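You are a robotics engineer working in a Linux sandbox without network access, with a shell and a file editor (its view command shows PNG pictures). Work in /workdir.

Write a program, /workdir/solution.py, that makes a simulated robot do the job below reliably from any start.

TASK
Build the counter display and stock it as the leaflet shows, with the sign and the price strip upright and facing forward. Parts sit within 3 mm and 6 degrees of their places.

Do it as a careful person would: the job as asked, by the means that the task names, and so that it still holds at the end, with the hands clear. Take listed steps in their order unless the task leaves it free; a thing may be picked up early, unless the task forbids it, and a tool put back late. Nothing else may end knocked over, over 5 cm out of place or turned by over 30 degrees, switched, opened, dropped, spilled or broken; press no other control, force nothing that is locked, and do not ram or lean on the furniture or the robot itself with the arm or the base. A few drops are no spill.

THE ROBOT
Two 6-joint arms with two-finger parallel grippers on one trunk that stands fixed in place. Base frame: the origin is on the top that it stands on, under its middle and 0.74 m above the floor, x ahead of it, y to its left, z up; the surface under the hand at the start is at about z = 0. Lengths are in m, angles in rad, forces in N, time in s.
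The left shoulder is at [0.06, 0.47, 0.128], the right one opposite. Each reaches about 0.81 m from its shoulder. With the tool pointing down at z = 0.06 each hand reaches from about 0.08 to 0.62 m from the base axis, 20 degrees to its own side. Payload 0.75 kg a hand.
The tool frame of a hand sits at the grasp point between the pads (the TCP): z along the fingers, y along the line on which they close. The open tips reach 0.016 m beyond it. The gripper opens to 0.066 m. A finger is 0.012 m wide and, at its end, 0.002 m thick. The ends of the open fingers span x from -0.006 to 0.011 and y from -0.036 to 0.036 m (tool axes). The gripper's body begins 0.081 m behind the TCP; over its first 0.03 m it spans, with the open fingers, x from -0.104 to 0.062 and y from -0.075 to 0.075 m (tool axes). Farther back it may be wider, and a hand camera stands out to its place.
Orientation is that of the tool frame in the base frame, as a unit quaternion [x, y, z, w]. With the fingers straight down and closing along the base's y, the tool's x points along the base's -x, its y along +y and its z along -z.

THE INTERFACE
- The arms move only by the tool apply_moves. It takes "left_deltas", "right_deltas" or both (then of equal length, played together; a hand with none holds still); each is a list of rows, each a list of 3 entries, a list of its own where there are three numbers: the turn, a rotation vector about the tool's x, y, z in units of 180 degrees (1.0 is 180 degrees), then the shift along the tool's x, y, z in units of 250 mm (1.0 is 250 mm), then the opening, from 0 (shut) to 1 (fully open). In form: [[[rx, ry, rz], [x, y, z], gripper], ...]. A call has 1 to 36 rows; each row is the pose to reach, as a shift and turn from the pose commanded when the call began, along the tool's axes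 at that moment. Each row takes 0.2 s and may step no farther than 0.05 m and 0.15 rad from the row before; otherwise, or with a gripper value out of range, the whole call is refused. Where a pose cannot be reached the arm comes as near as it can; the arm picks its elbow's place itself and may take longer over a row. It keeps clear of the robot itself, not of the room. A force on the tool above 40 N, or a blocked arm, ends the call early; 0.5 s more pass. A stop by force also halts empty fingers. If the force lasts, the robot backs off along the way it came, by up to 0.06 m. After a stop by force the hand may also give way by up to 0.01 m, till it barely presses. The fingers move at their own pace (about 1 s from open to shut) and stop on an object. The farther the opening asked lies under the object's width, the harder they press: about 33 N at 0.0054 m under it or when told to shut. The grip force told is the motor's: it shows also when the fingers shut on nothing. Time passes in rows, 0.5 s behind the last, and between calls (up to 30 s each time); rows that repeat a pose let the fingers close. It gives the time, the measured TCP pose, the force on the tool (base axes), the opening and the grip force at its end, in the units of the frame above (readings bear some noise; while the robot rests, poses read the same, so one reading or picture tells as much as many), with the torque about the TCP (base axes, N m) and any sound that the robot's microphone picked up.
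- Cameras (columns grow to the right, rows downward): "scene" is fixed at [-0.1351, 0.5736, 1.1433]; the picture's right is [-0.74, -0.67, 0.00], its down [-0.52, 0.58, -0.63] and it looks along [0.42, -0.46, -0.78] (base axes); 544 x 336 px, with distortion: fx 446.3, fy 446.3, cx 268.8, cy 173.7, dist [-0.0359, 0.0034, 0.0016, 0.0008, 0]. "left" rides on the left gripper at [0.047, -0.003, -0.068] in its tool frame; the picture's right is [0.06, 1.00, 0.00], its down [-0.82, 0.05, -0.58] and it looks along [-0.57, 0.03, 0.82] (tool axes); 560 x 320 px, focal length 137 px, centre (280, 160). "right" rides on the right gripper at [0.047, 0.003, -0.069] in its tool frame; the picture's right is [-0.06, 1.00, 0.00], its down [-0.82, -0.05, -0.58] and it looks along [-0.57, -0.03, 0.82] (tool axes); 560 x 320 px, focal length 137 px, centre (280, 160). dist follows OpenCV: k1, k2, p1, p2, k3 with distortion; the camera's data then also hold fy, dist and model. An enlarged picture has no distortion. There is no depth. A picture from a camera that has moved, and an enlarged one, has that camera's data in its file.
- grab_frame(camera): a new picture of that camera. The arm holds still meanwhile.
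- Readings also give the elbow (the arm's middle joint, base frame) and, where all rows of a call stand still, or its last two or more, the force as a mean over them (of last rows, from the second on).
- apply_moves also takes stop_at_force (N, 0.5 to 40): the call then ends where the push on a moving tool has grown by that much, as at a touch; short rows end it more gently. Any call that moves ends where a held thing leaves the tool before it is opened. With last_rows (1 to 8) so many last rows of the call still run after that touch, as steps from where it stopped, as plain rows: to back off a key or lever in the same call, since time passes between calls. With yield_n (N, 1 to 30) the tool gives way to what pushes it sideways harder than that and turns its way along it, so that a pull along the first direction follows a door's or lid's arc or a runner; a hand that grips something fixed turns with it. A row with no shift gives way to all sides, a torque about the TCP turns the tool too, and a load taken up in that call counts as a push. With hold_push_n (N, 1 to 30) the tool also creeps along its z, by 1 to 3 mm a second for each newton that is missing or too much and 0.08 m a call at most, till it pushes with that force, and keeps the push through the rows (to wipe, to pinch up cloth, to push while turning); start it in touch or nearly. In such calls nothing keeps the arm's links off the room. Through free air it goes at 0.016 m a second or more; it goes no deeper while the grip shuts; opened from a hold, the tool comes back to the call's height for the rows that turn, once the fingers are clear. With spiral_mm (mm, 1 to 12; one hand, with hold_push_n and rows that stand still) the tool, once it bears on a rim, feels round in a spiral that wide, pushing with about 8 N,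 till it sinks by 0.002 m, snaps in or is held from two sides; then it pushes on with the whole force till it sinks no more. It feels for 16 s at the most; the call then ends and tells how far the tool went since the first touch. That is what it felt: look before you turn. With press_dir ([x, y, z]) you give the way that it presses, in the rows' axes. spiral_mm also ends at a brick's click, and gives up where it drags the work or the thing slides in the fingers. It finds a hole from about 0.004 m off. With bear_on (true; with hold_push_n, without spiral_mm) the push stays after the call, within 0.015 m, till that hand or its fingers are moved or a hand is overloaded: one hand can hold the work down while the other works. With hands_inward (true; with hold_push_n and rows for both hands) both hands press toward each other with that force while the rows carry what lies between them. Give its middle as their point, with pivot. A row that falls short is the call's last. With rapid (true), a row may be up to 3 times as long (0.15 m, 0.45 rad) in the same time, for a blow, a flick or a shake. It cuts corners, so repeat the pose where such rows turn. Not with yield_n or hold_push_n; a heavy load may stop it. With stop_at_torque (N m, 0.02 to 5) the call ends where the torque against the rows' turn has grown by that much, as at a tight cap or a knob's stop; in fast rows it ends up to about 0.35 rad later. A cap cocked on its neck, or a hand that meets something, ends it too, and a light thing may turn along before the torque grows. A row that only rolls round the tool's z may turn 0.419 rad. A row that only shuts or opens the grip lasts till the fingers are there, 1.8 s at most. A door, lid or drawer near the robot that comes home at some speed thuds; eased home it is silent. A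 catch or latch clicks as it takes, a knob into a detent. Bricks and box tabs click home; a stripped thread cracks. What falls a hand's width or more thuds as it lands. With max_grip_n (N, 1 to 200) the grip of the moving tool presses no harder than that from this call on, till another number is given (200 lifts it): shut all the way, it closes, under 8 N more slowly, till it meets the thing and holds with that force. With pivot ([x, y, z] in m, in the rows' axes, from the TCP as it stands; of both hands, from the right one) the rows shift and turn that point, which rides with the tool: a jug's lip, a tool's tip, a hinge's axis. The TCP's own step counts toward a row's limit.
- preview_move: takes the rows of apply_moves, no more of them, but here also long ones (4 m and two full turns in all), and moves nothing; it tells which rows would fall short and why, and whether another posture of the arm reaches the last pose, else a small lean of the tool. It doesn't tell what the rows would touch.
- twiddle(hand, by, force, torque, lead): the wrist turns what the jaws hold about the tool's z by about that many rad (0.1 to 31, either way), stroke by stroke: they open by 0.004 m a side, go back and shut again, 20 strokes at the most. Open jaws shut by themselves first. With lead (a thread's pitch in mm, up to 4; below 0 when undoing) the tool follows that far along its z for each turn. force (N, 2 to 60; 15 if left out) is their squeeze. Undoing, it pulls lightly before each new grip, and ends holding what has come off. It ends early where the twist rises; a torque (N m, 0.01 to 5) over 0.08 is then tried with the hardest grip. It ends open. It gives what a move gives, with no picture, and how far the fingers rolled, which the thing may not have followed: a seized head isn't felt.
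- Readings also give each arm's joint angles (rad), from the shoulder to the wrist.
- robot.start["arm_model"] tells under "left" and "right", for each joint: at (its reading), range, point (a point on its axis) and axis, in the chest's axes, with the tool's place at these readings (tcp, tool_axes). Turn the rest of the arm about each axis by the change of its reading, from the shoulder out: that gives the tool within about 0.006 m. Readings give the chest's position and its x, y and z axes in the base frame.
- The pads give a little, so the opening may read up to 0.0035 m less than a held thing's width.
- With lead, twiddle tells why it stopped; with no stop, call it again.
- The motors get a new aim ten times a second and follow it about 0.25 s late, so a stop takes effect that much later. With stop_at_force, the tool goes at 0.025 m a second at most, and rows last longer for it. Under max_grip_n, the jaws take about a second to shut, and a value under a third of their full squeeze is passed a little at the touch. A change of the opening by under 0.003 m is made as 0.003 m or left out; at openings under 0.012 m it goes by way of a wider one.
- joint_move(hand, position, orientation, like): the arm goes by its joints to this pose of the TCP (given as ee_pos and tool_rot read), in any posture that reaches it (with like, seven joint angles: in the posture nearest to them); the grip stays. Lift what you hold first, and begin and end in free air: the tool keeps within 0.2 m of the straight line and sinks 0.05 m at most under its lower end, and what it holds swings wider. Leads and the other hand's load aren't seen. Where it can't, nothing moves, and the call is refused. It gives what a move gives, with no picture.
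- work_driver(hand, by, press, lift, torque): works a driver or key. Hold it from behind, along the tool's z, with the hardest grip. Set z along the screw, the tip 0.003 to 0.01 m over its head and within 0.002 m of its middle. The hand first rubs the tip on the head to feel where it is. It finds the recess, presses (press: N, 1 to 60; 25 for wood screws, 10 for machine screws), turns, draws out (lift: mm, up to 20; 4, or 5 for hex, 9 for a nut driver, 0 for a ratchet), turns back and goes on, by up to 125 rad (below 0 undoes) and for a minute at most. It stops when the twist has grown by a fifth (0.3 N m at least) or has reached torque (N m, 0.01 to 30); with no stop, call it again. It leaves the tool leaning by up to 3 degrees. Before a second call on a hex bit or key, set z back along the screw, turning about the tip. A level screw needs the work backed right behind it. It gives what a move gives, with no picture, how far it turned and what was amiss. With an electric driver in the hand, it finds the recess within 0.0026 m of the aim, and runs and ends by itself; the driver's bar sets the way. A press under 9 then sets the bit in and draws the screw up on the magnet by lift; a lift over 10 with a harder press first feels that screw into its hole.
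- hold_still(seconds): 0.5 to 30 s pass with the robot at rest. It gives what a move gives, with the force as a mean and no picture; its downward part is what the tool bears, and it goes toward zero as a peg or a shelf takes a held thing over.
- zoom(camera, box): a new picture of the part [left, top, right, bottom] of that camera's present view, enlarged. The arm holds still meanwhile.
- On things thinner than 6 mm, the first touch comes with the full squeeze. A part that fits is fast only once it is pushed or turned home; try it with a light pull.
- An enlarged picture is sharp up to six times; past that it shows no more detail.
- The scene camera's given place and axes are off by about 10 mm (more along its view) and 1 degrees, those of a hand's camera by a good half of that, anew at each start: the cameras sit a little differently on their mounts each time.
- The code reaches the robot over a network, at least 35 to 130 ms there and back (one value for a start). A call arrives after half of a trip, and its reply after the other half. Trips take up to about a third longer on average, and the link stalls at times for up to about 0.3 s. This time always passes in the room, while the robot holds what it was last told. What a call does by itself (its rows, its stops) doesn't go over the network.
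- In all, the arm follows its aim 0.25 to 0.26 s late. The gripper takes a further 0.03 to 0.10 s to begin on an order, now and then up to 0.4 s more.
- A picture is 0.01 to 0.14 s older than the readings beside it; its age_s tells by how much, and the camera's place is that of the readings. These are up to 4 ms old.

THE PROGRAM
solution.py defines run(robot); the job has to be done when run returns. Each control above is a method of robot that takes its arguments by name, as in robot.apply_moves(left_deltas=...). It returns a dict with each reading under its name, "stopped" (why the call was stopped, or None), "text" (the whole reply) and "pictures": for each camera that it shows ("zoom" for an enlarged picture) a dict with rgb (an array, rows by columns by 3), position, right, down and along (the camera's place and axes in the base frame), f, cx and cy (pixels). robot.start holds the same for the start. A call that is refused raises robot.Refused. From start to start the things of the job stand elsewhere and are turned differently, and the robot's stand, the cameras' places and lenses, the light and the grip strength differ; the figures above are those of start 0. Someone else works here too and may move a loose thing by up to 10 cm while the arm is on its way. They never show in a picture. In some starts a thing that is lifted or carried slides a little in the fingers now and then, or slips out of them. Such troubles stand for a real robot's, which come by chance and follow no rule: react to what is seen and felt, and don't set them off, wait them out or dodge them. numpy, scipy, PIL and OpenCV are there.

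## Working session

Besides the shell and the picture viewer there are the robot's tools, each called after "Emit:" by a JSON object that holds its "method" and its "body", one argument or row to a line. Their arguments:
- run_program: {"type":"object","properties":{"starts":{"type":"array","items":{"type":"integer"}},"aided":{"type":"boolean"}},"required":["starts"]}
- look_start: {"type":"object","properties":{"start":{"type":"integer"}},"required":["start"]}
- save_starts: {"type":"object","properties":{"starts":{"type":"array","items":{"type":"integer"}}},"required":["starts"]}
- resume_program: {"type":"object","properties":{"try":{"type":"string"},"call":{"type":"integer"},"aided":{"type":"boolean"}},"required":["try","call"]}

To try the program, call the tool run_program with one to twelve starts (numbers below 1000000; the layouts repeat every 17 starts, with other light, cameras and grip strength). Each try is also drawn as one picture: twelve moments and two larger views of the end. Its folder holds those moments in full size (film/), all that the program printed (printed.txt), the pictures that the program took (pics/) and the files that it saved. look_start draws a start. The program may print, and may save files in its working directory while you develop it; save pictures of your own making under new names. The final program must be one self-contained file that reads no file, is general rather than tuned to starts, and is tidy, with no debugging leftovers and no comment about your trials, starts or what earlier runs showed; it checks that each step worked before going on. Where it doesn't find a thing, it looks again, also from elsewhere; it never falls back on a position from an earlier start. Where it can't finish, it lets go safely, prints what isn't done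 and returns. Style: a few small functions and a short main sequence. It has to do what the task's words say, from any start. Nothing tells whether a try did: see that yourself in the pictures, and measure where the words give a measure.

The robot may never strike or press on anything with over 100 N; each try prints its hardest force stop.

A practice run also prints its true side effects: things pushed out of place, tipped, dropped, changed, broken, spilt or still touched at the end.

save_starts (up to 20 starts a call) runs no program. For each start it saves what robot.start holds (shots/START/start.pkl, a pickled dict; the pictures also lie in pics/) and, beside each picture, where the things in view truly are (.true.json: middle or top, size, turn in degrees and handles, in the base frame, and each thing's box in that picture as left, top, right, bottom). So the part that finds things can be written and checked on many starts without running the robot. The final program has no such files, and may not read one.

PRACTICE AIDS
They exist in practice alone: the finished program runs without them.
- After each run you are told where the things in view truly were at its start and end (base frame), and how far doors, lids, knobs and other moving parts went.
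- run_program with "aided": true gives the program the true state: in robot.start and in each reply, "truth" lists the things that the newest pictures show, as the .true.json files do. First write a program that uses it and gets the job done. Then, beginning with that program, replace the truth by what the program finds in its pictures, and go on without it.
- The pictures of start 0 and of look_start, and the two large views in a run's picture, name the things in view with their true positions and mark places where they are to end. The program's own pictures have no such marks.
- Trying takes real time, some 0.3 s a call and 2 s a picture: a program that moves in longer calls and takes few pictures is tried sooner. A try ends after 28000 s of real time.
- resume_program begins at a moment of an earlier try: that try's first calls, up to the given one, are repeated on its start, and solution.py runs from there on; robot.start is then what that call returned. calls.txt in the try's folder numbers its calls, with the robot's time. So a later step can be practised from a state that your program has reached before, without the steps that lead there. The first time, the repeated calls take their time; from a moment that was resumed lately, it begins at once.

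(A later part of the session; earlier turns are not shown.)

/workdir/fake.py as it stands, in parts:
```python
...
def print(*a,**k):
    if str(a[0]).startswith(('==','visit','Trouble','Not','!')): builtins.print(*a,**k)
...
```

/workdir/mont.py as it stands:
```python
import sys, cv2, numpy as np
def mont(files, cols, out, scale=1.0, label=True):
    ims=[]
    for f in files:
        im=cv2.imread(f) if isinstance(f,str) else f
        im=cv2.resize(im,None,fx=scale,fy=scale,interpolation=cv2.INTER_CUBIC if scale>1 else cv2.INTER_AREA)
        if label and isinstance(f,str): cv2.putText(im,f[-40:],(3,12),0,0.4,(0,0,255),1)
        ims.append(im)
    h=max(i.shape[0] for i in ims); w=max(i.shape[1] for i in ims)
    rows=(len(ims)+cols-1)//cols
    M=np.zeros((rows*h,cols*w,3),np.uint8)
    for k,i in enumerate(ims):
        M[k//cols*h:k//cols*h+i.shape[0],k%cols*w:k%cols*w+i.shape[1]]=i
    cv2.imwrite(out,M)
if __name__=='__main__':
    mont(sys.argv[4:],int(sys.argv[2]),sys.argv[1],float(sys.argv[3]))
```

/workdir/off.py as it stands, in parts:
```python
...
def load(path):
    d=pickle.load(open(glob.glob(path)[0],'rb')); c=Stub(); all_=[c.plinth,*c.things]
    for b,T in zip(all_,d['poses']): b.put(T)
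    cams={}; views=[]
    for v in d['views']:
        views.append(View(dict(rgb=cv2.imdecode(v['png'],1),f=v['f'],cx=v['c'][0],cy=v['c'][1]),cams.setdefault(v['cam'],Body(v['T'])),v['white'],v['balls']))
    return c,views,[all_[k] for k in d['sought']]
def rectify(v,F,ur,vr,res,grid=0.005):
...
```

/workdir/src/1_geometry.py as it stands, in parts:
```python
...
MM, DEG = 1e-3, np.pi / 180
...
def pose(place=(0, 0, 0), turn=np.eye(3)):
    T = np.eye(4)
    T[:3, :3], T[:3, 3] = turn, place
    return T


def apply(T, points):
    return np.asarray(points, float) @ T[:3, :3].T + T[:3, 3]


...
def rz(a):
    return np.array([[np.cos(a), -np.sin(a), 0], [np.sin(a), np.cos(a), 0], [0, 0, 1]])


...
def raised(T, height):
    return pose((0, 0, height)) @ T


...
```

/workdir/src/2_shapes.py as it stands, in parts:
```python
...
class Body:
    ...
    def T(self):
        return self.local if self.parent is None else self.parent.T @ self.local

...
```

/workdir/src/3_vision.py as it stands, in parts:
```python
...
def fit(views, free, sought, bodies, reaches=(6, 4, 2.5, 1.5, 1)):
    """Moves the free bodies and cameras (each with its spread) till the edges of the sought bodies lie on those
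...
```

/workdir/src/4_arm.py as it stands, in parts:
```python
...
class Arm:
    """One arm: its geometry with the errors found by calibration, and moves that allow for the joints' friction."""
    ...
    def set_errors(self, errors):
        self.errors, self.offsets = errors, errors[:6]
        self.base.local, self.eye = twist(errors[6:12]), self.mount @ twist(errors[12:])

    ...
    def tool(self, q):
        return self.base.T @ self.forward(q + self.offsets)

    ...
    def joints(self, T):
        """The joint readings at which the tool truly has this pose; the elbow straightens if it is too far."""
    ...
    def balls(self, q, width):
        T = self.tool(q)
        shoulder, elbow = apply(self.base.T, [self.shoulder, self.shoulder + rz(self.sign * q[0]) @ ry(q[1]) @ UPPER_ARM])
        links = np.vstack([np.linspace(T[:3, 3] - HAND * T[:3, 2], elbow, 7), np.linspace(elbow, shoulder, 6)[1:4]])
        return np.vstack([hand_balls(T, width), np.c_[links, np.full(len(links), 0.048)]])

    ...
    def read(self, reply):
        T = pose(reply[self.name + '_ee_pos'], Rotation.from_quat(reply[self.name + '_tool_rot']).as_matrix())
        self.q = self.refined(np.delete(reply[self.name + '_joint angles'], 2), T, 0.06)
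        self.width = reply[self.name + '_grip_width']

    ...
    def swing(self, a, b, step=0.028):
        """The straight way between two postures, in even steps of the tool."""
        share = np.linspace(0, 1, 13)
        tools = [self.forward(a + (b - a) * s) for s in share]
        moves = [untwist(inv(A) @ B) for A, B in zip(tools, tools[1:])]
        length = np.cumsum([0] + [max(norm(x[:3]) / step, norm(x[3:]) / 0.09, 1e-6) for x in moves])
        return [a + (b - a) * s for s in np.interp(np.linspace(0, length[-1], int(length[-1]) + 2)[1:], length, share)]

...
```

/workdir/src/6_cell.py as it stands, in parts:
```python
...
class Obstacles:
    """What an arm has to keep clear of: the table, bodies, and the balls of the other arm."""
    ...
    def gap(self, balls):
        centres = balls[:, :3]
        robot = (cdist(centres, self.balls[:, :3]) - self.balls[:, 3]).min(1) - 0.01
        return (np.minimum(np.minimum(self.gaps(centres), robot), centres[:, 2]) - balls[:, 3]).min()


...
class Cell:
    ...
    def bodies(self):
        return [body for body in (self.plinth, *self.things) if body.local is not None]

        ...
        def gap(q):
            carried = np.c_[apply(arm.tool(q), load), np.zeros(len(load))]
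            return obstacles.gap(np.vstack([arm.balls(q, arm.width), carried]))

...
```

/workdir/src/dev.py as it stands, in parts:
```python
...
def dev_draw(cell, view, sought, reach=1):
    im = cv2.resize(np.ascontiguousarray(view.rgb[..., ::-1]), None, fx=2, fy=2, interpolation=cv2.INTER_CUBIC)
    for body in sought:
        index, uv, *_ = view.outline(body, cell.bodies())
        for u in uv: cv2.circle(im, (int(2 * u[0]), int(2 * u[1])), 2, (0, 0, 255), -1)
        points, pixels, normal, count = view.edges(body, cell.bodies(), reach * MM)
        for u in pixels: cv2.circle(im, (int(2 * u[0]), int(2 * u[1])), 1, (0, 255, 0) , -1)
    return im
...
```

```bash
cd /workdir && cat > show.py <<'EOF'
"""python3 - run pattern... < show.py : draws the saved fits into tmp/show.jpg"""
import sys
exec(open('off.py').read())
ims=[]
for pat in sys.argv[2:]:
    path=sorted(glob.glob('runs/%s/%s*.pkl'%(sys.argv[1],pat)))[0]
    c,views,sought=load(path)
    for k,v in enumerate(views):
        im=dev_draw(c,v,sought or c.bodies()); cv2.putText(im,'%s.%d'%(pat,k),(5,30),0,1,(255,0,255),2); ims.append(im)
cols=2 if len(ims)<7 else 3
while len(ims)%cols: ims.append(ims[0]*0)
im=np.vstack([np.hstack(ims[k:k+cols]) for k in range(0,len(ims),cols)])
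sc=min(1,1600/im.shape[1],1400/im.shape[0])
cv2.imwrite('tmp/show.jpg',cv2.resize(im,None,fx=sc,fy=sc,interpolation=cv2.INTER_AREA))
EOF
python3 - 016_start2 008 009 011 013 < show.py
```

```text
(no output)
```

View /workdir/tmp/show.jpg

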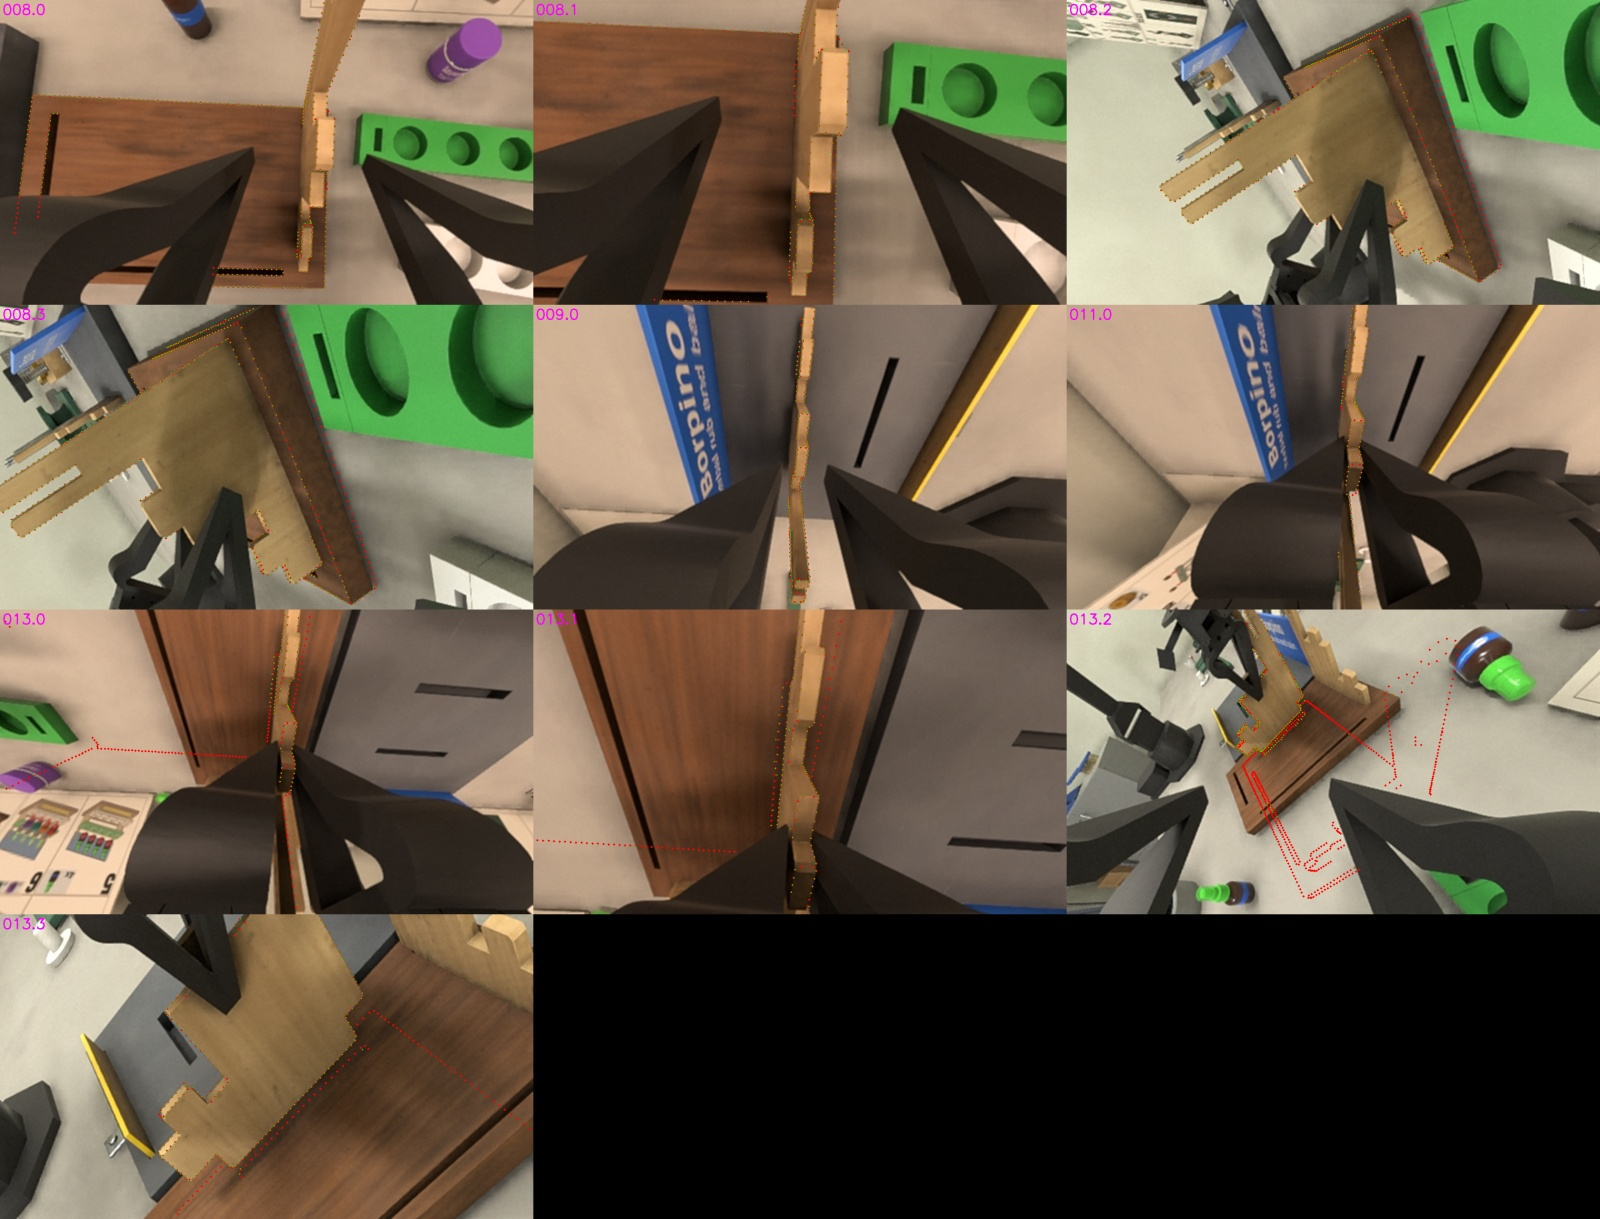

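```bash
cd /workdir && cat > tmp/r1.py <<'EOF'
exec(open('off.py').read())
R='runs/016_start2/'
moves=pickle.load(open(R+'dev.pkl','rb'))
sv=pickle.load(open(R+'000survey.pkl','rb'))
class Rb: start=pickle.load(open('shots/2/start.pkl','rb'))
arms={n:Arm(Rb,n) for n in ('left','right')}
for a,e in zip(arms.values(),sv['errors']): a.set_errors(e)
c,views,_=load(R+'008fit.pkl')
ob=Obstacles([c.plinth,c.things[0]])
last={}
for k,m in enumerate(moves):
    a=arms[m['arm']]; T=a.tool(m['q'])
    if k>30 and k<56:
        s=''
        if m['arm'] in last:
            g=[ob.gap(a.balls(q,0.066)) for q in a.swing(last[m['arm']],m['want'],0.002)]
            s='direct min gap %.1f at %d/%d start %.1f'%(min(g)/MM,np.argmin(g),len(g),g[0]/MM)
        builtins.print(k,m['arm'],T[:3,3],m['held'],s)
    last[m['arm']]=m['q']
EOF
python3 - < tmp/r1.py
```

```text
31 left [0.286 0.313 0.072] False direct min gap 57.4 at 9/10 start 75.1
32 left [0.289 0.311 0.073] False direct min gap 57.4 at 1/2 start 57.5
33 left [0.286 0.313 0.071] False direct min gap 57.4 at 1/2 start 57.9
34 left [0.289 0.309 0.073] False direct min gap 57.4 at 0/1 start 57.4
35 left [0.29  0.307 0.112] True direct min gap 60.4 at 0/20 start 60.4
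36 left [ 0.335 -0.079  0.113] True direct min gap -1.1 at 172/203 start 97.8
37 left [ 0.335 -0.078  0.097] True direct min gap 21.8 at 8/9 start 26.8
38 right [ 0.375 -0.265  0.118] False direct min gap 84.7 at 142/143 start 187.8
39 left [ 0.331 -0.077  0.088] True direct min gap 15.5 at 3/4 start 21.1
40 left [ 0.334 -0.076  0.084] True direct min gap 12.2 at 2/3 start 12.9
41 left [ 0.338 -0.076  0.08 ] True direct min gap 11.5 at 0/7 start 11.5
42 left [ 0.333 -0.074  0.087] True direct min gap 13.4 at 0/6 start 13.4
43 left [ 0.332 -0.075  0.085] True direct min gap 28.5 at 0/3 start 28.5
44 left [ 0.332 -0.075  0.085] True direct min gap 28.5 at 2/3 start 29.3
45 left [ 0.333 -0.075  0.085] True direct min gap 28.5 at 1/2 start 29.1
46 left [ 0.331 -0.075  0.087] True direct min gap 28.6 at 2/3 start 29.0
47 left [ 0.332 -0.076  0.084] True direct min gap 28.6 at 2/3 start 29.3
48 left [ 0.333 -0.076  0.074] True direct min gap 28.6 at 6/7 start 29.0
49 right [ 0.269 -0.501  0.241] False direct min gap 80.7 at 0/143 start 80.7
50 left [0.357 0.325 0.126] False direct min gap -9.9 at 27/221 start 26.8
51 left [0.357 0.325 0.099] False direct min gap 81.1 at 14/15 start 108.4
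52 left [0.355 0.326 0.075] False direct min gap 59.2 at 11/12 start 80.9
53 left [0.357 0.327 0.076] False direct min gap 59.2 at 0/1 start 59.2
54 left [0.358 0.326 0.116] True direct min gap 62.0 at 0/20 start 62.0
55 left [0.336 0.134 0.114] True direct min gap 78.9 at 98/99 start 99.9
```

```bash
cd /workdir && cat >> tmp/r1.py <<'EOF'
for k in (37,41,47,48,50): builtins.print(k,moves[k]['q'],moves[k]['aim'],moves[k]['want'])
a=arms['left']; T=a.tool(moves[48]['q'])
for h in (0,0.01,0.03,0.05): builtins.print(a.joints(raised(T,h)))
EOF
python3 - < tmp/r1.py | tail -9;  grep -v '#0\|#1\|seek\|  at \|truth\|  off\|^ *[0-9]* cal' runs/016_start3/log.txt | cut -c1-170 | head -120
```

```text
37 [ 1.28   0.881  0.709 -0.504  1.372 -1.801] [ 1.28   0.826  0.725 -0.506  1.362 -1.8  ] [ 1.279  0.874  0.725 -0.502  1.367 -1.806]
41 [ 1.276  0.881  0.771 -0.517  1.318 -1.777] [ 1.28   0.879  0.78  -0.497  1.315 -1.777] [ 1.278  0.89   0.773 -0.497  1.32  -1.782]
47 [ 1.324  0.846  0.873 -0.67   1.267 -1.689] [ 1.322  0.834  0.885 -0.681  1.254 -1.677] [ 1.323  0.844  0.886 -0.676  1.258 -1.682]
48 [ 1.322  0.852  0.899 -0.679  1.239 -1.665] [ 1.322  0.844  0.902 -0.686  1.234 -1.66 ] [ 1.323  0.854  0.903 -0.681  1.237 -1.664]
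50 [ 0.44  -0.017  1.943  0.009  1.175  2.018] [ 0.437 -0.023  1.948  0.011  1.167  2.022] [ 0.438 -0.018  1.95   0.008  1.171  2.017]
[ 1.322  0.852  0.899 -0.679  1.239 -1.665]
[ 1.323  0.844  0.88  -0.674  1.259 -1.682]
[ 1.323  0.831  0.836 -0.666  1.303 -1.718]
[ 1.323  0.825  0.782 -0.658  1.351 -1.757]
   0 plinth 0.4
 230   leaflet [ 0.172 -0.305]
 230 == right side left 0.07 direct 0.07 tilt -20 [ 8.  0. 60.] None
 249 pick look 0.87 [-0.7 -0.4 0.0 | -0.0 -0.0 0.1]
 252 pick look 0.86 [0.2 -0.1 -0.0 | -0.0 0.0 -0.0]
 255 grip 0.0048 [0.5 0.5 1.0 | -0.0 -0.1 -0.2]
 259   held 0 [-0.4 0.3 1.1 | 0.4 0.1 -0.1] right side 0.89 
 271   held 0 [0.2 -0.2 -0.0 | -0.1 -0.1 -0.0] right side 0.93 
 291   held 0 [-0.2 0.7 0.3 | 0.3 0.1 0.2] right side 0.82  plinth 0.87 [-0.2 -0.2 -0.0 | 0.0 0.0 0.0]
 291 heights 20.3 20.5 [0.4 1.2 20.4 | 0.5 0.1 0.2]
 296 peck [-0.3 -0.7 3.6 | 0.1 0.0 -0.1] [-0.7 0.9 -5.9 | 0.1 -0.0 -0.2]
 302   held 0 [-0.6 -0.6 -2.4 | -0.5 0.3 -0.4] right side 0.88  plinth 0.76 [-0.3 0.9 0.0 | -0.0 -0.0 -0.1]
 302 heights -2.0 -1.6 [0.5 -0.8 -1.8 | -0.7 0.2 -0.6]
 312 left 0.91 [0.2 -0.1 -1.8 | 0.1 0.3 -0.3]
 312 == left side left 0.0 direct 0.0 tilt 0 [ 8.  0. 60.] None
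 341 pick look 0.94 [-0.6 0.2 0.2 | 0.1 0.0 0.0]
 344 pick look 0.9 [-0.1 0.0 0.2 | -0.0 0.0 -0.1]
 348 grip 0.0048 [-0.4 -0.1 1.4 | 0.1 0.1 -0.1]
 351   held 0 [3.6 0.0 3.2 | 0.3 -8.1 -0.8] left side 0.76 
 361   held 0 [1.9 0.1 4.2 | 0.3 -2.2 0.1] left side 0.61 
 383   held 0 [-1.5 0.0 -2.3 | -0.6 2.2 -0.3] left side 0.35  plinth 0.95 [0.6 -0.4 0.0 | 0.0 0.0 0.1] right side 0.87 
 383   held 7 [-5.4 0.7 -7.0 | -0.5 10.3 0.7] left side 0.88 
 383 heights 5.6 22.0 [-5.7 0.8 13.8 | -0.4 10.5 0.6]
 390 peck [-0.3 -0.6 2.3 | -0.0 0.1 -0.1] [0.3 0.2 -5.1 | 0.4 0.0 -0.1]
 398   held 0 [0.1 -0.1 0.1 | 0.1 -0.1 -0.1] left side 0.85  plinth 0.97 [-0.0 -0.2 0.0 | 0.0 0.0 0.0] right side 0.87 
 398 heights -0.1 0.1 [-0.1 0.1 0.0 | 0.2 0.1 -0.2]
 408 left 0.87 [-0.2 -0.1 0.1 | 0.0 0.1 -0.2]
 408 Trouble: neither arm can take the white board to its place
 534   leaflet [ 0.168 -0.301]
 534 Trouble: neither arm can take the white board to its place
 671   leaflet [ 0.168 -0.301]
 671 Trouble: neither arm can take the white board to its place
 780   leaflet [ 0.168 -0.305]
 781 Trouble: neither arm can take the white board to its place
 910   leaflet [ 0.176 -0.301]
 911 Trouble: neither arm can take the white board to its place
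1033   leaflet [ 0.168 -0.301]
1033 == green board right 1.52 direct 1.52 tilt -15 [ 0.  0. 11.] None
1052 pick look 0.88 [0.2 -0.3 0.3 | 0.0 0.0 0.2]
1054 pick look 0.88 [-0.3 -0.1 0.1 | 0.0 -0.0 0.1]
1058 grip 0.0473 [-0.8 0.3 0.7 | 0.1 0.1 0.0]
1061   held 0 [0.7 -0.4 0.1 | -0.3 -0.0 -0.1] green board 0.92 
1070   held 0 [-0.1 0.5 -0.8 | 0.2 0.2 0.1] green board 0.90 
1091   held 0 [0.1 -0.2 0.4 | -0.2 -0.1 0.1] green board 0.87  plinth 0.81 [0.2 0.6 -0.0 | -0.0 0.0 0.0] right side 0.89  left side 0.83 
1091 heights 16.7 17.4 [4.5 1.4 17.1 | 0.1 -0.3 -0.2]
1096 peck [-1.2 1.3 1.6 | 0.3 -0.2 -0.1] [-0.1 -0.9 -1.9 | -0.2 0.2 0.1]
1100 peck [-1.0 0.7 0.5 | 0.0 0.0 -0.1] [-0.1 -0.6 -2.1 | -0.2 0.1 0.1]
1105   held 0 [0.2 0.0 0.3 | 1.3 -0.1 0.1] green board 0.90  plinth 0.72 [0.3 -0.0 -0.0 | -0.0 0.0 0.0] right side 0.84  left side 0.87 
1105 heights -0.3 3.9 [-0.9 -0.3 1.8 | 0.9 0.3 0.0]
1110 peck [-1.8 -0.1 1.4 | 0.2 -0.1 0.2] [0.9 -0.7 -3.6 | 0.1 -0.0 0.1]
1114   held 0 [-0.1 -0.0 0.0 | -0.1 0.0 -0.0] green board 0.92  plinth 0.66 [-0.3 -0.0 -0.0 | -0.0 0.0 -0.1] right side 0.89  left side 0.84 
1114 heights 0.4 1.6 [-1.2 -0.6 1.0 | -0.3 -0.0 -0.0]
1123 left 0.9 [1.0 0.7 0.4 | -0.0 -0.2 0.1]
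1123 == price strip left 0.0 direct 0.0 tilt 0 [ 0.  0. 34.] None
1145 pick look 0.94 [0.8 -2.2 0.0 | -0.0 0.0 0.0]
1147 pick look 0.94 [-0.0 -0.1 0.0 | -0.0 -0.0 -0.0]
1150 grip 0.0029 [0.5 -1.4 0.5 | -0.0 0.2 0.4]
1153   held 0 [0.1 -0.3 0.4 | 0.2 0.0 -0.1] price strip 0.91 
1164   held 0 [-0.0 0.2 0.3 | 0.4 -0.0 -0.2] price strip 0.93 
1187   held 0 [-0.2 1.2 -0.7 | -0.7 0.5 0.0] price strip 0.73  plinth 0.86 [-0.0 -0.8 -0.0 | 0.0 0.0 0.0] right side 0.73  left side 0.90  green board 0.94 
1187 heights 17.4 18.7 [-3.3 3.7 18.0 | -0.4 0.8 0.3]
1193 peck [-0.1 0.5 4.1 | -0.3 0.1 0.3] [0.0 0.9 -0.8 | -0.1 -0.2 0.0]
1198 peck [1.3 -0.3 2.7 | -0.2 0.3 -0.1] [1.3 0.3 -1.0 | -0.2 -0.2 0.0]
1203 peck [-2.3 -0.5 2.5 | 0.2 0.2 0.1] [-1.6 0.1 -0.9 | -0.3 -0.0 0.2]
1207   held 0 [-0.5 -0.4 0.0 | 0.4 0.8 0.1] price strip 0.85  plinth 0.87 [0.2 0.2 0.0 | 0.0 -0.0 -0.0] right side 0.77  left side 0.86  green board 0.94 
1207 heights 13.3 13.6 [-1.7 -0.1 13.5 | 0.1 0.7 0.2]
1214 peck [-0.9 0.2 2.7 | 0.2 -0.1 0.2] [-1.4 -0.3 -3.1 | -0.2 -0.0 0.2]
1220   held 0 [0.2 2.4 0.5 | 4.3 -1.0 0.2] price strip 0.91  plinth 0.81 [-0.5 0.2 0.0 | 0.0 -0.0 0.0] right side 0.74  left side 0.77  green board 0.93 
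1220 heights 1.4 14.0 [-0.1 2.2 7.7 | 4.0 -1.1 0.2]
1226 peck [-0.8 1.5 0.7 | 0.1 0.1 0.0] [-0.4 -0.9 -3.2 | -0.2 -0.1 0.1]
1233   held 0 [0.2 1.1 -0.1 | 1.7 -0.3 -0.1] price strip 0.93  plinth 0.82 [0.1 -0.2 0.0 | 0.0 0.0 -0.0] right side 0.77  left side 0.72  green board 0.91 
1233 heights 4.2 8.1 [-0.2 1.0 6.1 | 1.2 -0.4 -0.0]
1244 left 0.97 [0.3 0.5 0.0 | -0.1 -0.6 -0.0]
1244 == sign left 0.02 direct 0.02 tilt -10 [ 0.  0. 76.] None
1271 pick look 0.92 [-0.5 -0.0 0.0 | 0.0 -0.0 0.1]
1274 pick look 0.9 [0.2 -0.0 -0.0 | -0.0 0.0 -0.0]
1277 grip 0.0031 [0.3 0.2 0.8 | 0.1 0.3 -0.1]
1282   held 0 [-0.1 0.7 -5.3 | 0.7 -0.1 -0.4] sign 0.87 
1292   held 0 [0.0 -2.0 0.4 | -1.4 -0.0 0.0] sign 0.88 
1309   held 0 [0.5 1.4 4.7 | 0.6 -0.1 -0.1] sign 0.69  plinth 0.86 [-1.0 0.2 -0.0 | -0.0 -0.0 -0.1] right side 0.87  left side 0.88  green board 0.92  price strip 0.96 
1309 heights 54.5 55.2 [1.4 1.2 54.9 | 0.2 -0.3 -0.1]
1316 peck [-0.8 -0.7 5.6 | -0.2 -0.2 -0.1] [0.6 0.2 -3.9 | -0.2 0.1 -0.0]
1324   held 0 [0.1 -0.5 -0.2 | -0.3 0.0 0.0] sign 0.81  plinth 0.82 [0.4 0.0 -0.0 | 0.0 -0.0 0.1] right side 0.92  left side 0.82  green board 0.93  price strip 0.98 
1324 heights 0.5 2.3 [0.8 -0.8 1.4 | -0.4 -0.3 -0.3]
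1329 peck [0.5 -0.0 -0.5 | 0.3 -0.2 0.2] [0.8 -0.7 -2.0 | -0.2 -0.0 0.2]
1334   held 0 [0.2 0.2 0.2 | 0.1 -0.1 0.0] sign 0.83  plinth 0.85 [0.2 0.1 -0.0 | 0.0 0.0 0.0] right side 0.91  left side 0.83  green board 0.93  price strip 0.98 
1334 heights 0.5 1.7 [0.9 -1.9 1.1 | -0.3 -0.3 -0.0]
1346 left 0.31 [0.6 -2.8 -1.4 | 0.4 0.4 0.8]
1346 == sign left 0.02 direct 0.02 tilt -10 [ 0.  0. 76.] None
1362 pick look 0.85 [-0.3 4.6 0.0 | 0.0 -0.0 0.3]
1365 pick look 0.89 [0.7 2.8 0.0 | 0.0 0.0 0.1]
1371 grip 0.0 [0.7 -1.2 -1.6 | 0.4 0.2 0.1]
1371 Trouble: the fingers did not close on the sign
1540   leaflet [ 0.168 -0.302]
1540 Trouble: the sign has not been found
1630   leaflet [ 0.172 -0.305]
1630 == sign left 0.02 direct 0.02 tilt -10 [ 0.  0. 76.] None
1639 pick look 0.06 [0.0 0.0 0.0 | 0.0 0.0 -0.0]
1639 Trouble: the sign is not where it was
1708   leaflet [ 0.168 -0.305]
1708 == sign left 1.4 direct 1.4 tilt 0 [ 0.  0. 76.] None
1714 pick look 0.04 [0.0 0.0 0.0 | 0.0 0.0 -0.0]
1714 Trouble: the sign is not where it was
1773   leaflet [ 0.167 -0.305]
1773 Trouble: the sign has not been found
1840   leaflet [ 0.169 -0.301]
1842 == spray left 0.02 direct 0.02 tilt -10 [ 0.  0. 28.] None
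1850 pick look 0.28 [1.5 -0.9 -0.0 | -0.0 -0.0 0.4]
1850 Trouble: the spray is not where it was
1920   leaflet [ 0.167 -0.301]
1922 == spray left 0.02 direct 0.02 tilt -10 [ 0.  0. 28.] None
1932 pick look 0.23 [0.4 -0.9 0.0 | 0.0 0.0 0.1]
1932 Trouble: the spray is not where it was
2004   leaflet [ 0.167 -0.305]
2006 == spray left 0.02 direct 0.02 tilt -10 [ 0.  0. 28.] None
2014 pick look 0.09 [-0.2 6.1 0.0 | 0.0 0.0 -0.3]
2014 Trouble: the spray is not where it was
2078   leaflet [ 0.167 -0.31 ]
2079 == spray left 0.02 direct 0.02 tilt -10 [ 0.  0. 28.] None
2088 pick look 0.17 [-7.9 -0.6 0.0 | 0.0 0.0 -0.1]
```

View /workdir/runs/016_start3/film.png

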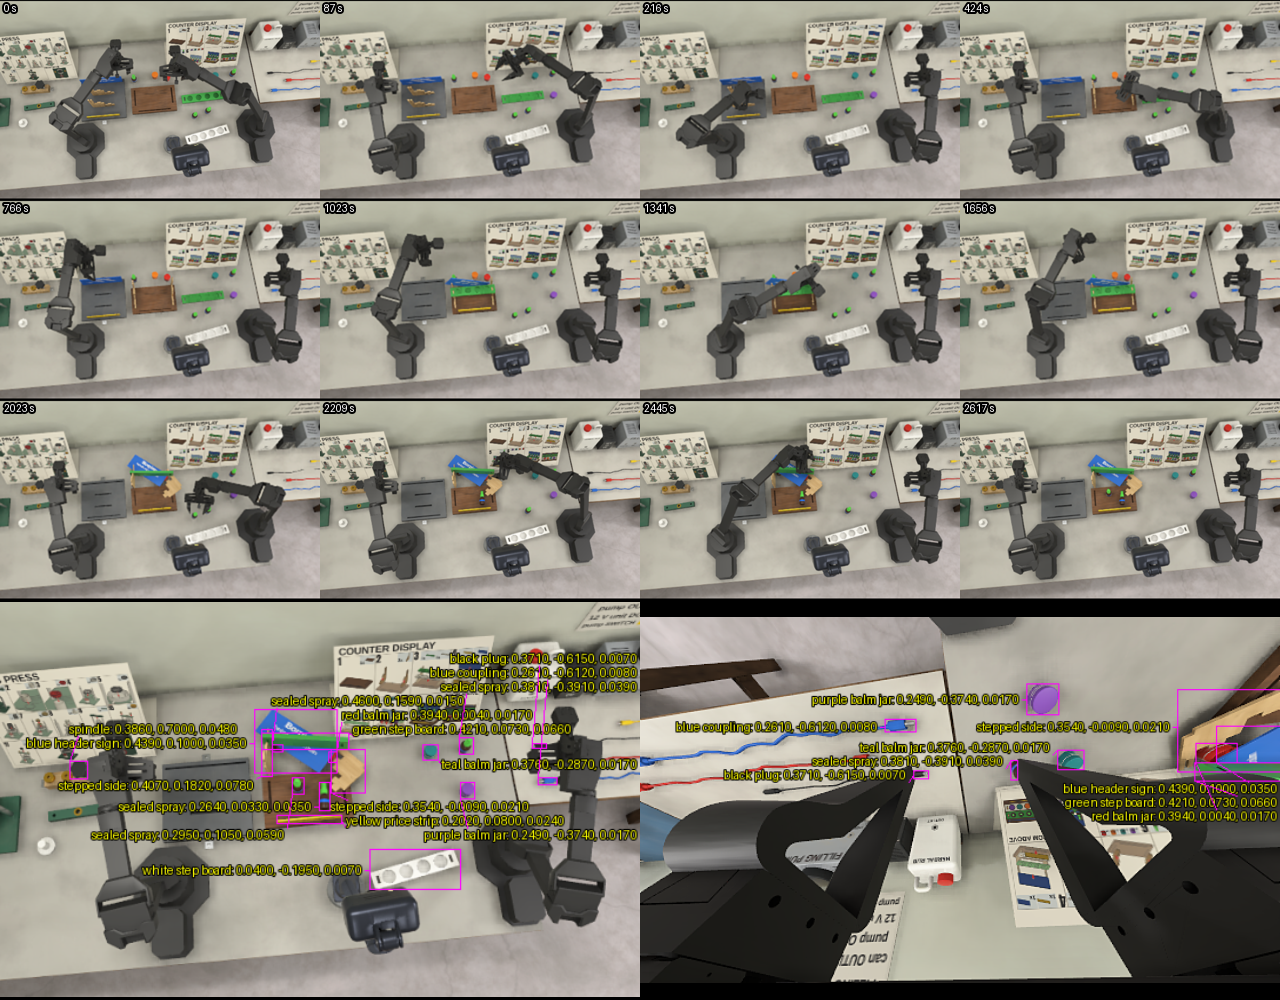

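```bash
cd /workdir && f(){ grep -v 'seek\|  at \|truth\|  off\|^ *[0-9]* cal' runs/016_start$1/log.txt | awk '/#[0-9]/{printf " %s",$2;next}{printf "\n%s",$0}' | cut -c1-190; }; f 0 | sed -n '/== price/,/Trouble/p' | head -30; f 9 | sed -n '/== price/,/Trouble/p' | head -30;  f 9 | grep -B4 -A6 'Trouble: the spray\|orange jar to'; f 11 | grep -B3 'Trouble'; f 13 | grep -B3 'Trouble'
```

```text
 627 == price strip left 1.17 direct 1.17 tilt -20 [ 0.  0. 34.] None
 641 pick look 0.93 [-0.5 -0.8 0.0 | 0.0 -0.0 -0.2] #030pick
 644 pick look 0.94 [-0.3 1.4 0.0 | 0.0 0.0 0.0] #031pick
 647 grip 0.003 [-1.2 -0.2 0.6 | 0.1 -0.0 -0.0]
 649   held 0 [-0.4 2.3 -0.9 | -0.9 -0.1 0.2] price strip 0.96  #032fit
 656   held 0 [0.0 -1.4 0.6 | 0.7 0.0 0.1] price strip 0.91  #033fit
 667   held 0 [-0.1 -2.2 0.9 | 0.4 -0.1 0.1] price strip 0.91  plinth 0.70 [0.3 0.4 0.0 | 0.0 -0.0 -0.0] right side 0.85  left side 0.50  white board 0.94  green board 0.73  #034fit
 667 heights 18.6 21.1 [-3.5 -1.9 19.8 | 0.8 0.2 0.1]
 673 peck [-0.3 0.4 0.5 | 0.2 0.1 -0.3] [0.1 0.3 -3.1 | -0.3 0.1 0.1]
 679   held 0 [0.1 0.3 0.4 | 0.6 -0.4 0.0] price strip 0.88  plinth 0.67 [0.1 0.4 -0.0 | -0.0 -0.0 0.0] right side 0.88  left side 0.57  white board 0.94  green board 0.81  #035fit
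 679 heights 5.4 7.2 [0.9 0.5 6.3 | 0.6 -0.5 -0.1]
 689 left 0.95 [3.9 0.3 0.7 | 0.0 -5.8 0.1] #036fit
 690 Trouble: neither arm can take the price strip to its place #037survey
 673 == price strip left 1.12 direct 1.12 tilt -10 [ 0.  0. 34.] None
 691 pick look 0.94 [0.9 1.9 0.0 | 0.0 0.0 -0.0] #037pick
 692 pick look 0.95 [0.0 0.3 0.0 | -0.0 0.0 0.0] #038pick
 695 grip 0.0029 [0.1 0.5 0.9 | -0.1 0.0 0.3]
 698   held 0 [-0.0 0.0 0.0 | -0.3 0.0 0.5] price strip 0.90  #039fit
 708   held 0 [-0.0 0.6 0.3 | -0.2 -0.0 0.3] price strip 0.91  #040fit
 741   held 0 [0.0 -2.0 -0.5 | 0.6 0.4 0.2] price strip 0.91  plinth 0.41 [-0.0 0.3 0.0 | -0.0 -0.0 0.2] right side 0.78  left side 0.50  white board 0.94  green board 0.73  #041fit
 741 heights 16.8 19.9 [-3.5 -1.2 18.3 | 1.0 0.5 -0.0]
 748 peck [-1.3 0.0 1.6 | 0.1 0.1 -0.3] [-0.6 -0.5 -2.2 | -0.3 -0.1 -0.0]
 755   held 0 [0.2 -1.4 0.7 | -1.8 -0.0 -0.0] price strip 0.83  plinth 0.54 [0.9 -0.3 0.0 | 0.0 0.0 -0.0] right side 0.82  left side 0.33  white board 0.91  green board 0.76  #042fit
 755 heights 6.5 13.5 [-0.5 -2.5 10.0 | -2.2 -0.3 0.0]
 762 peck [-0.5 0.1 2.0 | -0.1 -0.1 -0.2] [-0.5 -1.3 0.0 | -0.4 -0.4 -0.2]
 767 peck [-0.6 -0.8 2.8 | 0.1 -0.0 -0.0] [0.0 -1.3 -0.3 | -0.2 0.1 -0.3]
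 772 peck [-1.8 3.3 -0.8 | 0.6 0.2 -0.2] [-0.5 0.0 -4.9 | 0.2 0.3 0.1]
 779   held 0 [-0.1 0.2 0.1 | 0.5 0.7 0.3] price strip 0.73  plinth 0.59 [1.0 -0.9 0.0 | 0.0 0.0 0.2] right side 0.74  left side 0.40  white board 0.90  green board 0.79  #043fit
 779 heights 4.5 5.5 [-0.6 0.8 5.0 | 0.3 0.7 0.2]
 792 left 0.95 [3.1 1.2 -0.8 | -0.0 -5.3 0.2] #044fit
 792 Trouble: neither arm can take the price strip to its place #045survey
1681 heights 0.1 0.5 [0.6 0.1 0.3 | 0.0 -0.8 -0.1]
1688 left 0.57 [-0.5 0.9 -0.3 | 0.8 0.5 0.0] #070fit
1689 == spray right 0.2 direct 0.2 tilt -30 [ 0.  0. 28.] None
1697 pick look 0.27 [-0.0 0.0 0.0 | -0.0 -0.0 0.0] #071pick
1697 Trouble: the spray is not where it was #072survey
1755   leaflet [ 0.173 -0.303]
1756 == spray right 0.2 direct 0.2 tilt -30 [ 0.  0. 28.] None
1766 pick look 0.71 [1.9 0.2 0.0 | -0.0 0.0 -0.0] #073pick
1768 pick look 0.8 [-0.1 0.1 -0.0 | -0.0 0.0 -0.0] #074pick
1771 grip 0.0289 [-0.7 1.2 1.1 | -0.0 -0.1 -0.1]
1772   held 0 [-0.0 -0.3 -2.6 | 0.3 0.1 -0.0] spray 0.84  #075fit
--
1909 peck [-0.5 1.8 2.9 | -0.0 -0.0 -0.3] [0.6 -0.6 -4.5 | 0.1 0.1 -0.1]
1914   held 0 [-0.0 0.3 0.2 | 0.8 0.2 -0.0] red jar 0.83  plinth 0.50 [-0.5 -0.1 -0.0 | 0.0 -0.0 -0.1] right side 0.86  left side 0.84  white board 0.82  green board 0.80  sign 0.50  #092fit
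1914 heights 0.3 0.8 [-0.8 1.3 0.6 | 0.8 0.1 -0.0]
1923 left 0.89 [1.2 -1.1 0.6 | -1.1 -0.2 0.4] #093fit
1968 Trouble: neither arm can take the orange jar to its place #094survey
2050   leaflet [ 0.173 -0.299]
2052 == orange jar right 1.76 direct 1.76 tilt 40 [ 0.  0. 25.] None
2062 pick look 0.81 [-1.0 0.1 -0.1 | 0.0 -0.1 0.1] #095pick
2063 pick look 0.77 [0.3 0.0 -0.0 | -0.0 -0.1 -0.9] #096pick
2066 grip 0.0348 [-0.8 0.1 -0.1 | -0.2 0.1 -0.4]
2068   held 0 [1.7 -0.1 0.4 | 0.3 -0.6 -0.0] orange jar 0.77  #097fit
1143 == spray right 0.23 direct 0.23 tilt -30 [ 0.  0. 28.] None
1170 pick look 0.5 [-0.0 0.0 0.0 | -0.0 0.0 0.0] #065pick
1172 pick look 0.21 [0.0 -0.0 0.0 | 0.0 0.0 -0.0] #066pick
1172 Trouble: the spray is not where it was #067survey
--
1460 == spray right 0.17 direct 0.17 tilt -30 [ 0.  0. 28.] None
1478 pick look 0.5 [0.0 0.0 0.0 | 0.0 -0.0 -0.0] #075pick
1480 pick look 0.24 [0.0 0.0 0.0 | -0.0 0.0 0.0] #076pick
1480 Trouble: the spray is not where it was #077survey
--
1587 == spray right 0.17 direct 0.17 tilt -30 [ 0.  0. 28.] None
1600 pick look 0.5 [0.0 0.0 0.0 | 0.0 -0.0 -0.0] #078pick
1602 pick look 0.21 [0.0 -0.0 0.0 | 0.0 0.0 -0.0] #079pick
1602 Trouble: the spray is not where it was #080survey
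--
1676 == spray right 0.17 direct 0.17 tilt -30 [ 0.  0. 28.] None
1687 pick look 0.5 [0.0 0.0 0.0 | -0.0 -0.0 0.0] #081pick
1688 pick look 0.21 [0.0 -0.0 0.0 | 0.0 0.0 0.0] #082pick
1688 Trouble: the spray is not where it was #083survey
--
1746 == spray right 0.17 direct 0.17 tilt -30 [ 0.  0. 28.] None
1755 pick look 0.5 [0.0 -0.0 0.0 | 0.0 0.0 0.0] #084pick
1756 pick look 0.22 [-0.0 0.0 0.0 | -0.0 -0.0 0.0] #085pick
1756 Trouble: the spray is not where it was #086survey
--
1828 == spray right 0.17 direct 0.17 tilt -30 [ 0.  0. 28.] None
1837 pick look 0.5 [0.0 0.0 0.0 | -0.0 -0.0 -0.0] #087pick
1838 pick look 0.21 [0.0 -0.0 0.0 | 0.0 0.0 0.0] #088pick
1838 Trouble: the spray is not where it was #089survey
 984 == spray left 0.6 direct 0.6 tilt -40 [ 0.  0. 28.] None
1013 pick look 0.55 [1.5 1.7 0.0 | -0.0 -0.0 0.0] #060pick
1015 pick look 0.33 [0.4 -0.1 -0.1 | -0.0 0.0 0.0] #061pick
1015 Trouble: the spray is not where it was #062survey
--
1142 == spray left 0.56 direct 0.56 tilt -40 [ 0.  0. 28.] None
1164 pick look 0.63 [3.1 1.0 -0.0 | -0.0 0.0 -0.0] #063pick
1167 pick look 0.32 [0.2 -0.3 -0.1 | -0.0 0.0 -0.0] #064pick
1167 Trouble: the spray is not where it was #065survey
--
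1563 == spray right 0.16 direct 0.16 tilt -30 [ 0.  0. 28.] None
1577 pick look 0.5 [-0.0 0.0 0.0 | -0.0 -0.0 -0.0] #080pick
1578 pick look 0.29 [-0.0 0.0 0.0 | -0.0 -0.0 -0.0] #081pick
1578 Trouble: the spray is not where it was #082survey
--
1642 == spray right 0.16 direct 0.16 tilt -30 [ 0.  0. 28.] None
1654 pick look 0.5 [0.0 0.0 0.0 | 0.0 0.0 -0.0] #083pick
1656 pick look 0.29 [-0.0 0.0 0.0 | -0.0 -0.0 -0.0] #084pick
1656 Trouble: the spray is not where it was #085survey
```

```bash
cd /workdir && python3 - <<'EOF'
s=open('show.py').read()
s=s.replace("""    path=sorted(glob.glob('runs/%s/%s*.pkl'%(sys.argv[1],pat)))[0]
""","""    st,pat=pat.split(':') if ':' in pat else ('',pat)
    pat,sel=pat.split('.') if '.' in pat else (pat,None)
    path=sorted(glob.glob('runs/%s%s/%s*.pkl'%(sys.argv[1],st,pat)))[0]
""").replace("        im=dev_draw","        if sel and str(k) not in sel: continue\n        im=dev_draw").replace("'%s.%d'%(pat,k)","'%s:%s.%d'%(st,pat,k)")
open('show.py','w').write(s)
EOF
python3 - 016_start 11:065 11:066 11:075 11:076 13:060 13:061 13:080 13:081 9:071 < show.py
```

```text
(no output)
```

View /workdir/tmp/show.jpg

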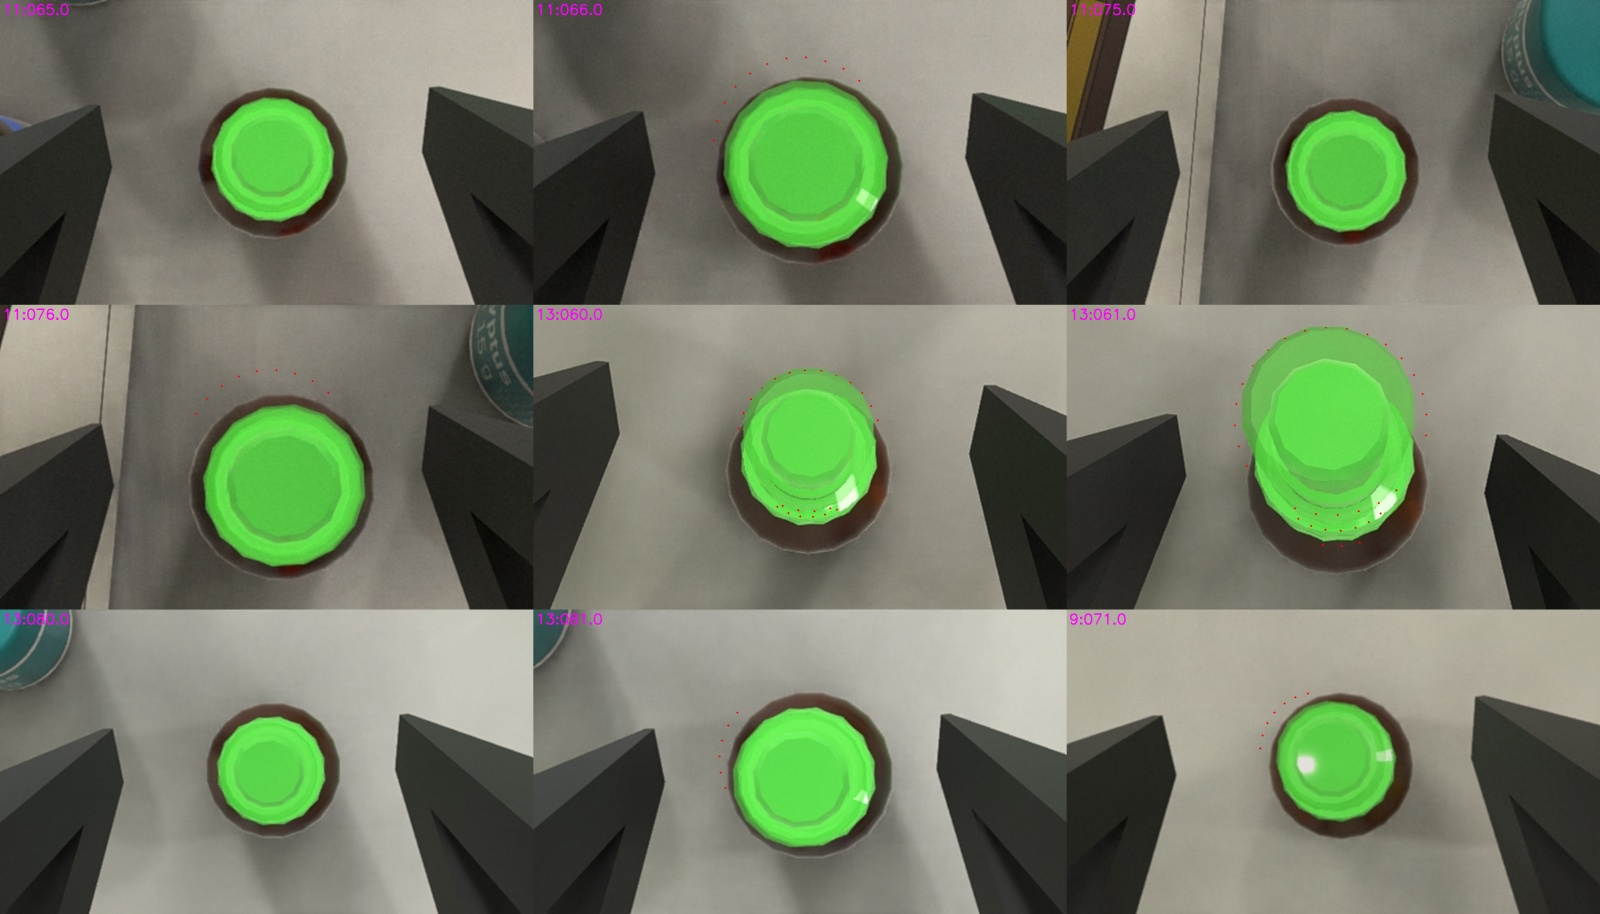

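```bash
cd /workdir && cat > tmp/sp.py <<'EOF'
exec(open('off.py').read())
ims=[]
for run in (0,9,11,13):
  for p in sorted(glob.glob('runs/016_start%d/*fit.pkl'%run)):
    d=pickle.load(open(p,'rb'))
    if len(d['views'])==4 and 7<=d['sought'][0]<=10:
        c,views,s=load(p); t=s[0]; v=views[1] if views[1].camera.T[2,2]>views[3].camera.T[2,2] else views[3]
        e=apply(inv(t.T),v.camera.T[:3,3]); el=np.degrees(np.arctan2(e[2]-0.04,norm(e[:2])))
        if el<25 and len(ims)<6 and (not ims or last!=(run,d['sought'][0])):
            last=(run,d['sought'][0])
            F=t.T@pose(turn=rz(np.arctan2(e[1],e[0])+np.pi/2))
            ims.append(rectify(v,F,(-0.02,0.02),(-0.003,0.083),0.00013)); builtins.print(p,el,norm(e))
cv2.imwrite('tmp/show.jpg',np.hstack(ims))
EOF
python3 - < tmp/sp.py
```

```text
runs/016_start0/053fit.pkl 0.36605169514844715 0.3284152799028479
runs/016_start0/068fit.pkl -10.438206705346065 0.08748315539794586
runs/016_start0/075fit.pkl 21.54698107092831 0.11176706079073265
runs/016_start0/082fit.pkl 4.087201307612412 0.25443148203404103
runs/016_start9/061fit.pkl 11.51060567988588 0.3287508199049894
runs/016_start9/068fit.pkl -9.208406212484379 0.09173306192401667
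```

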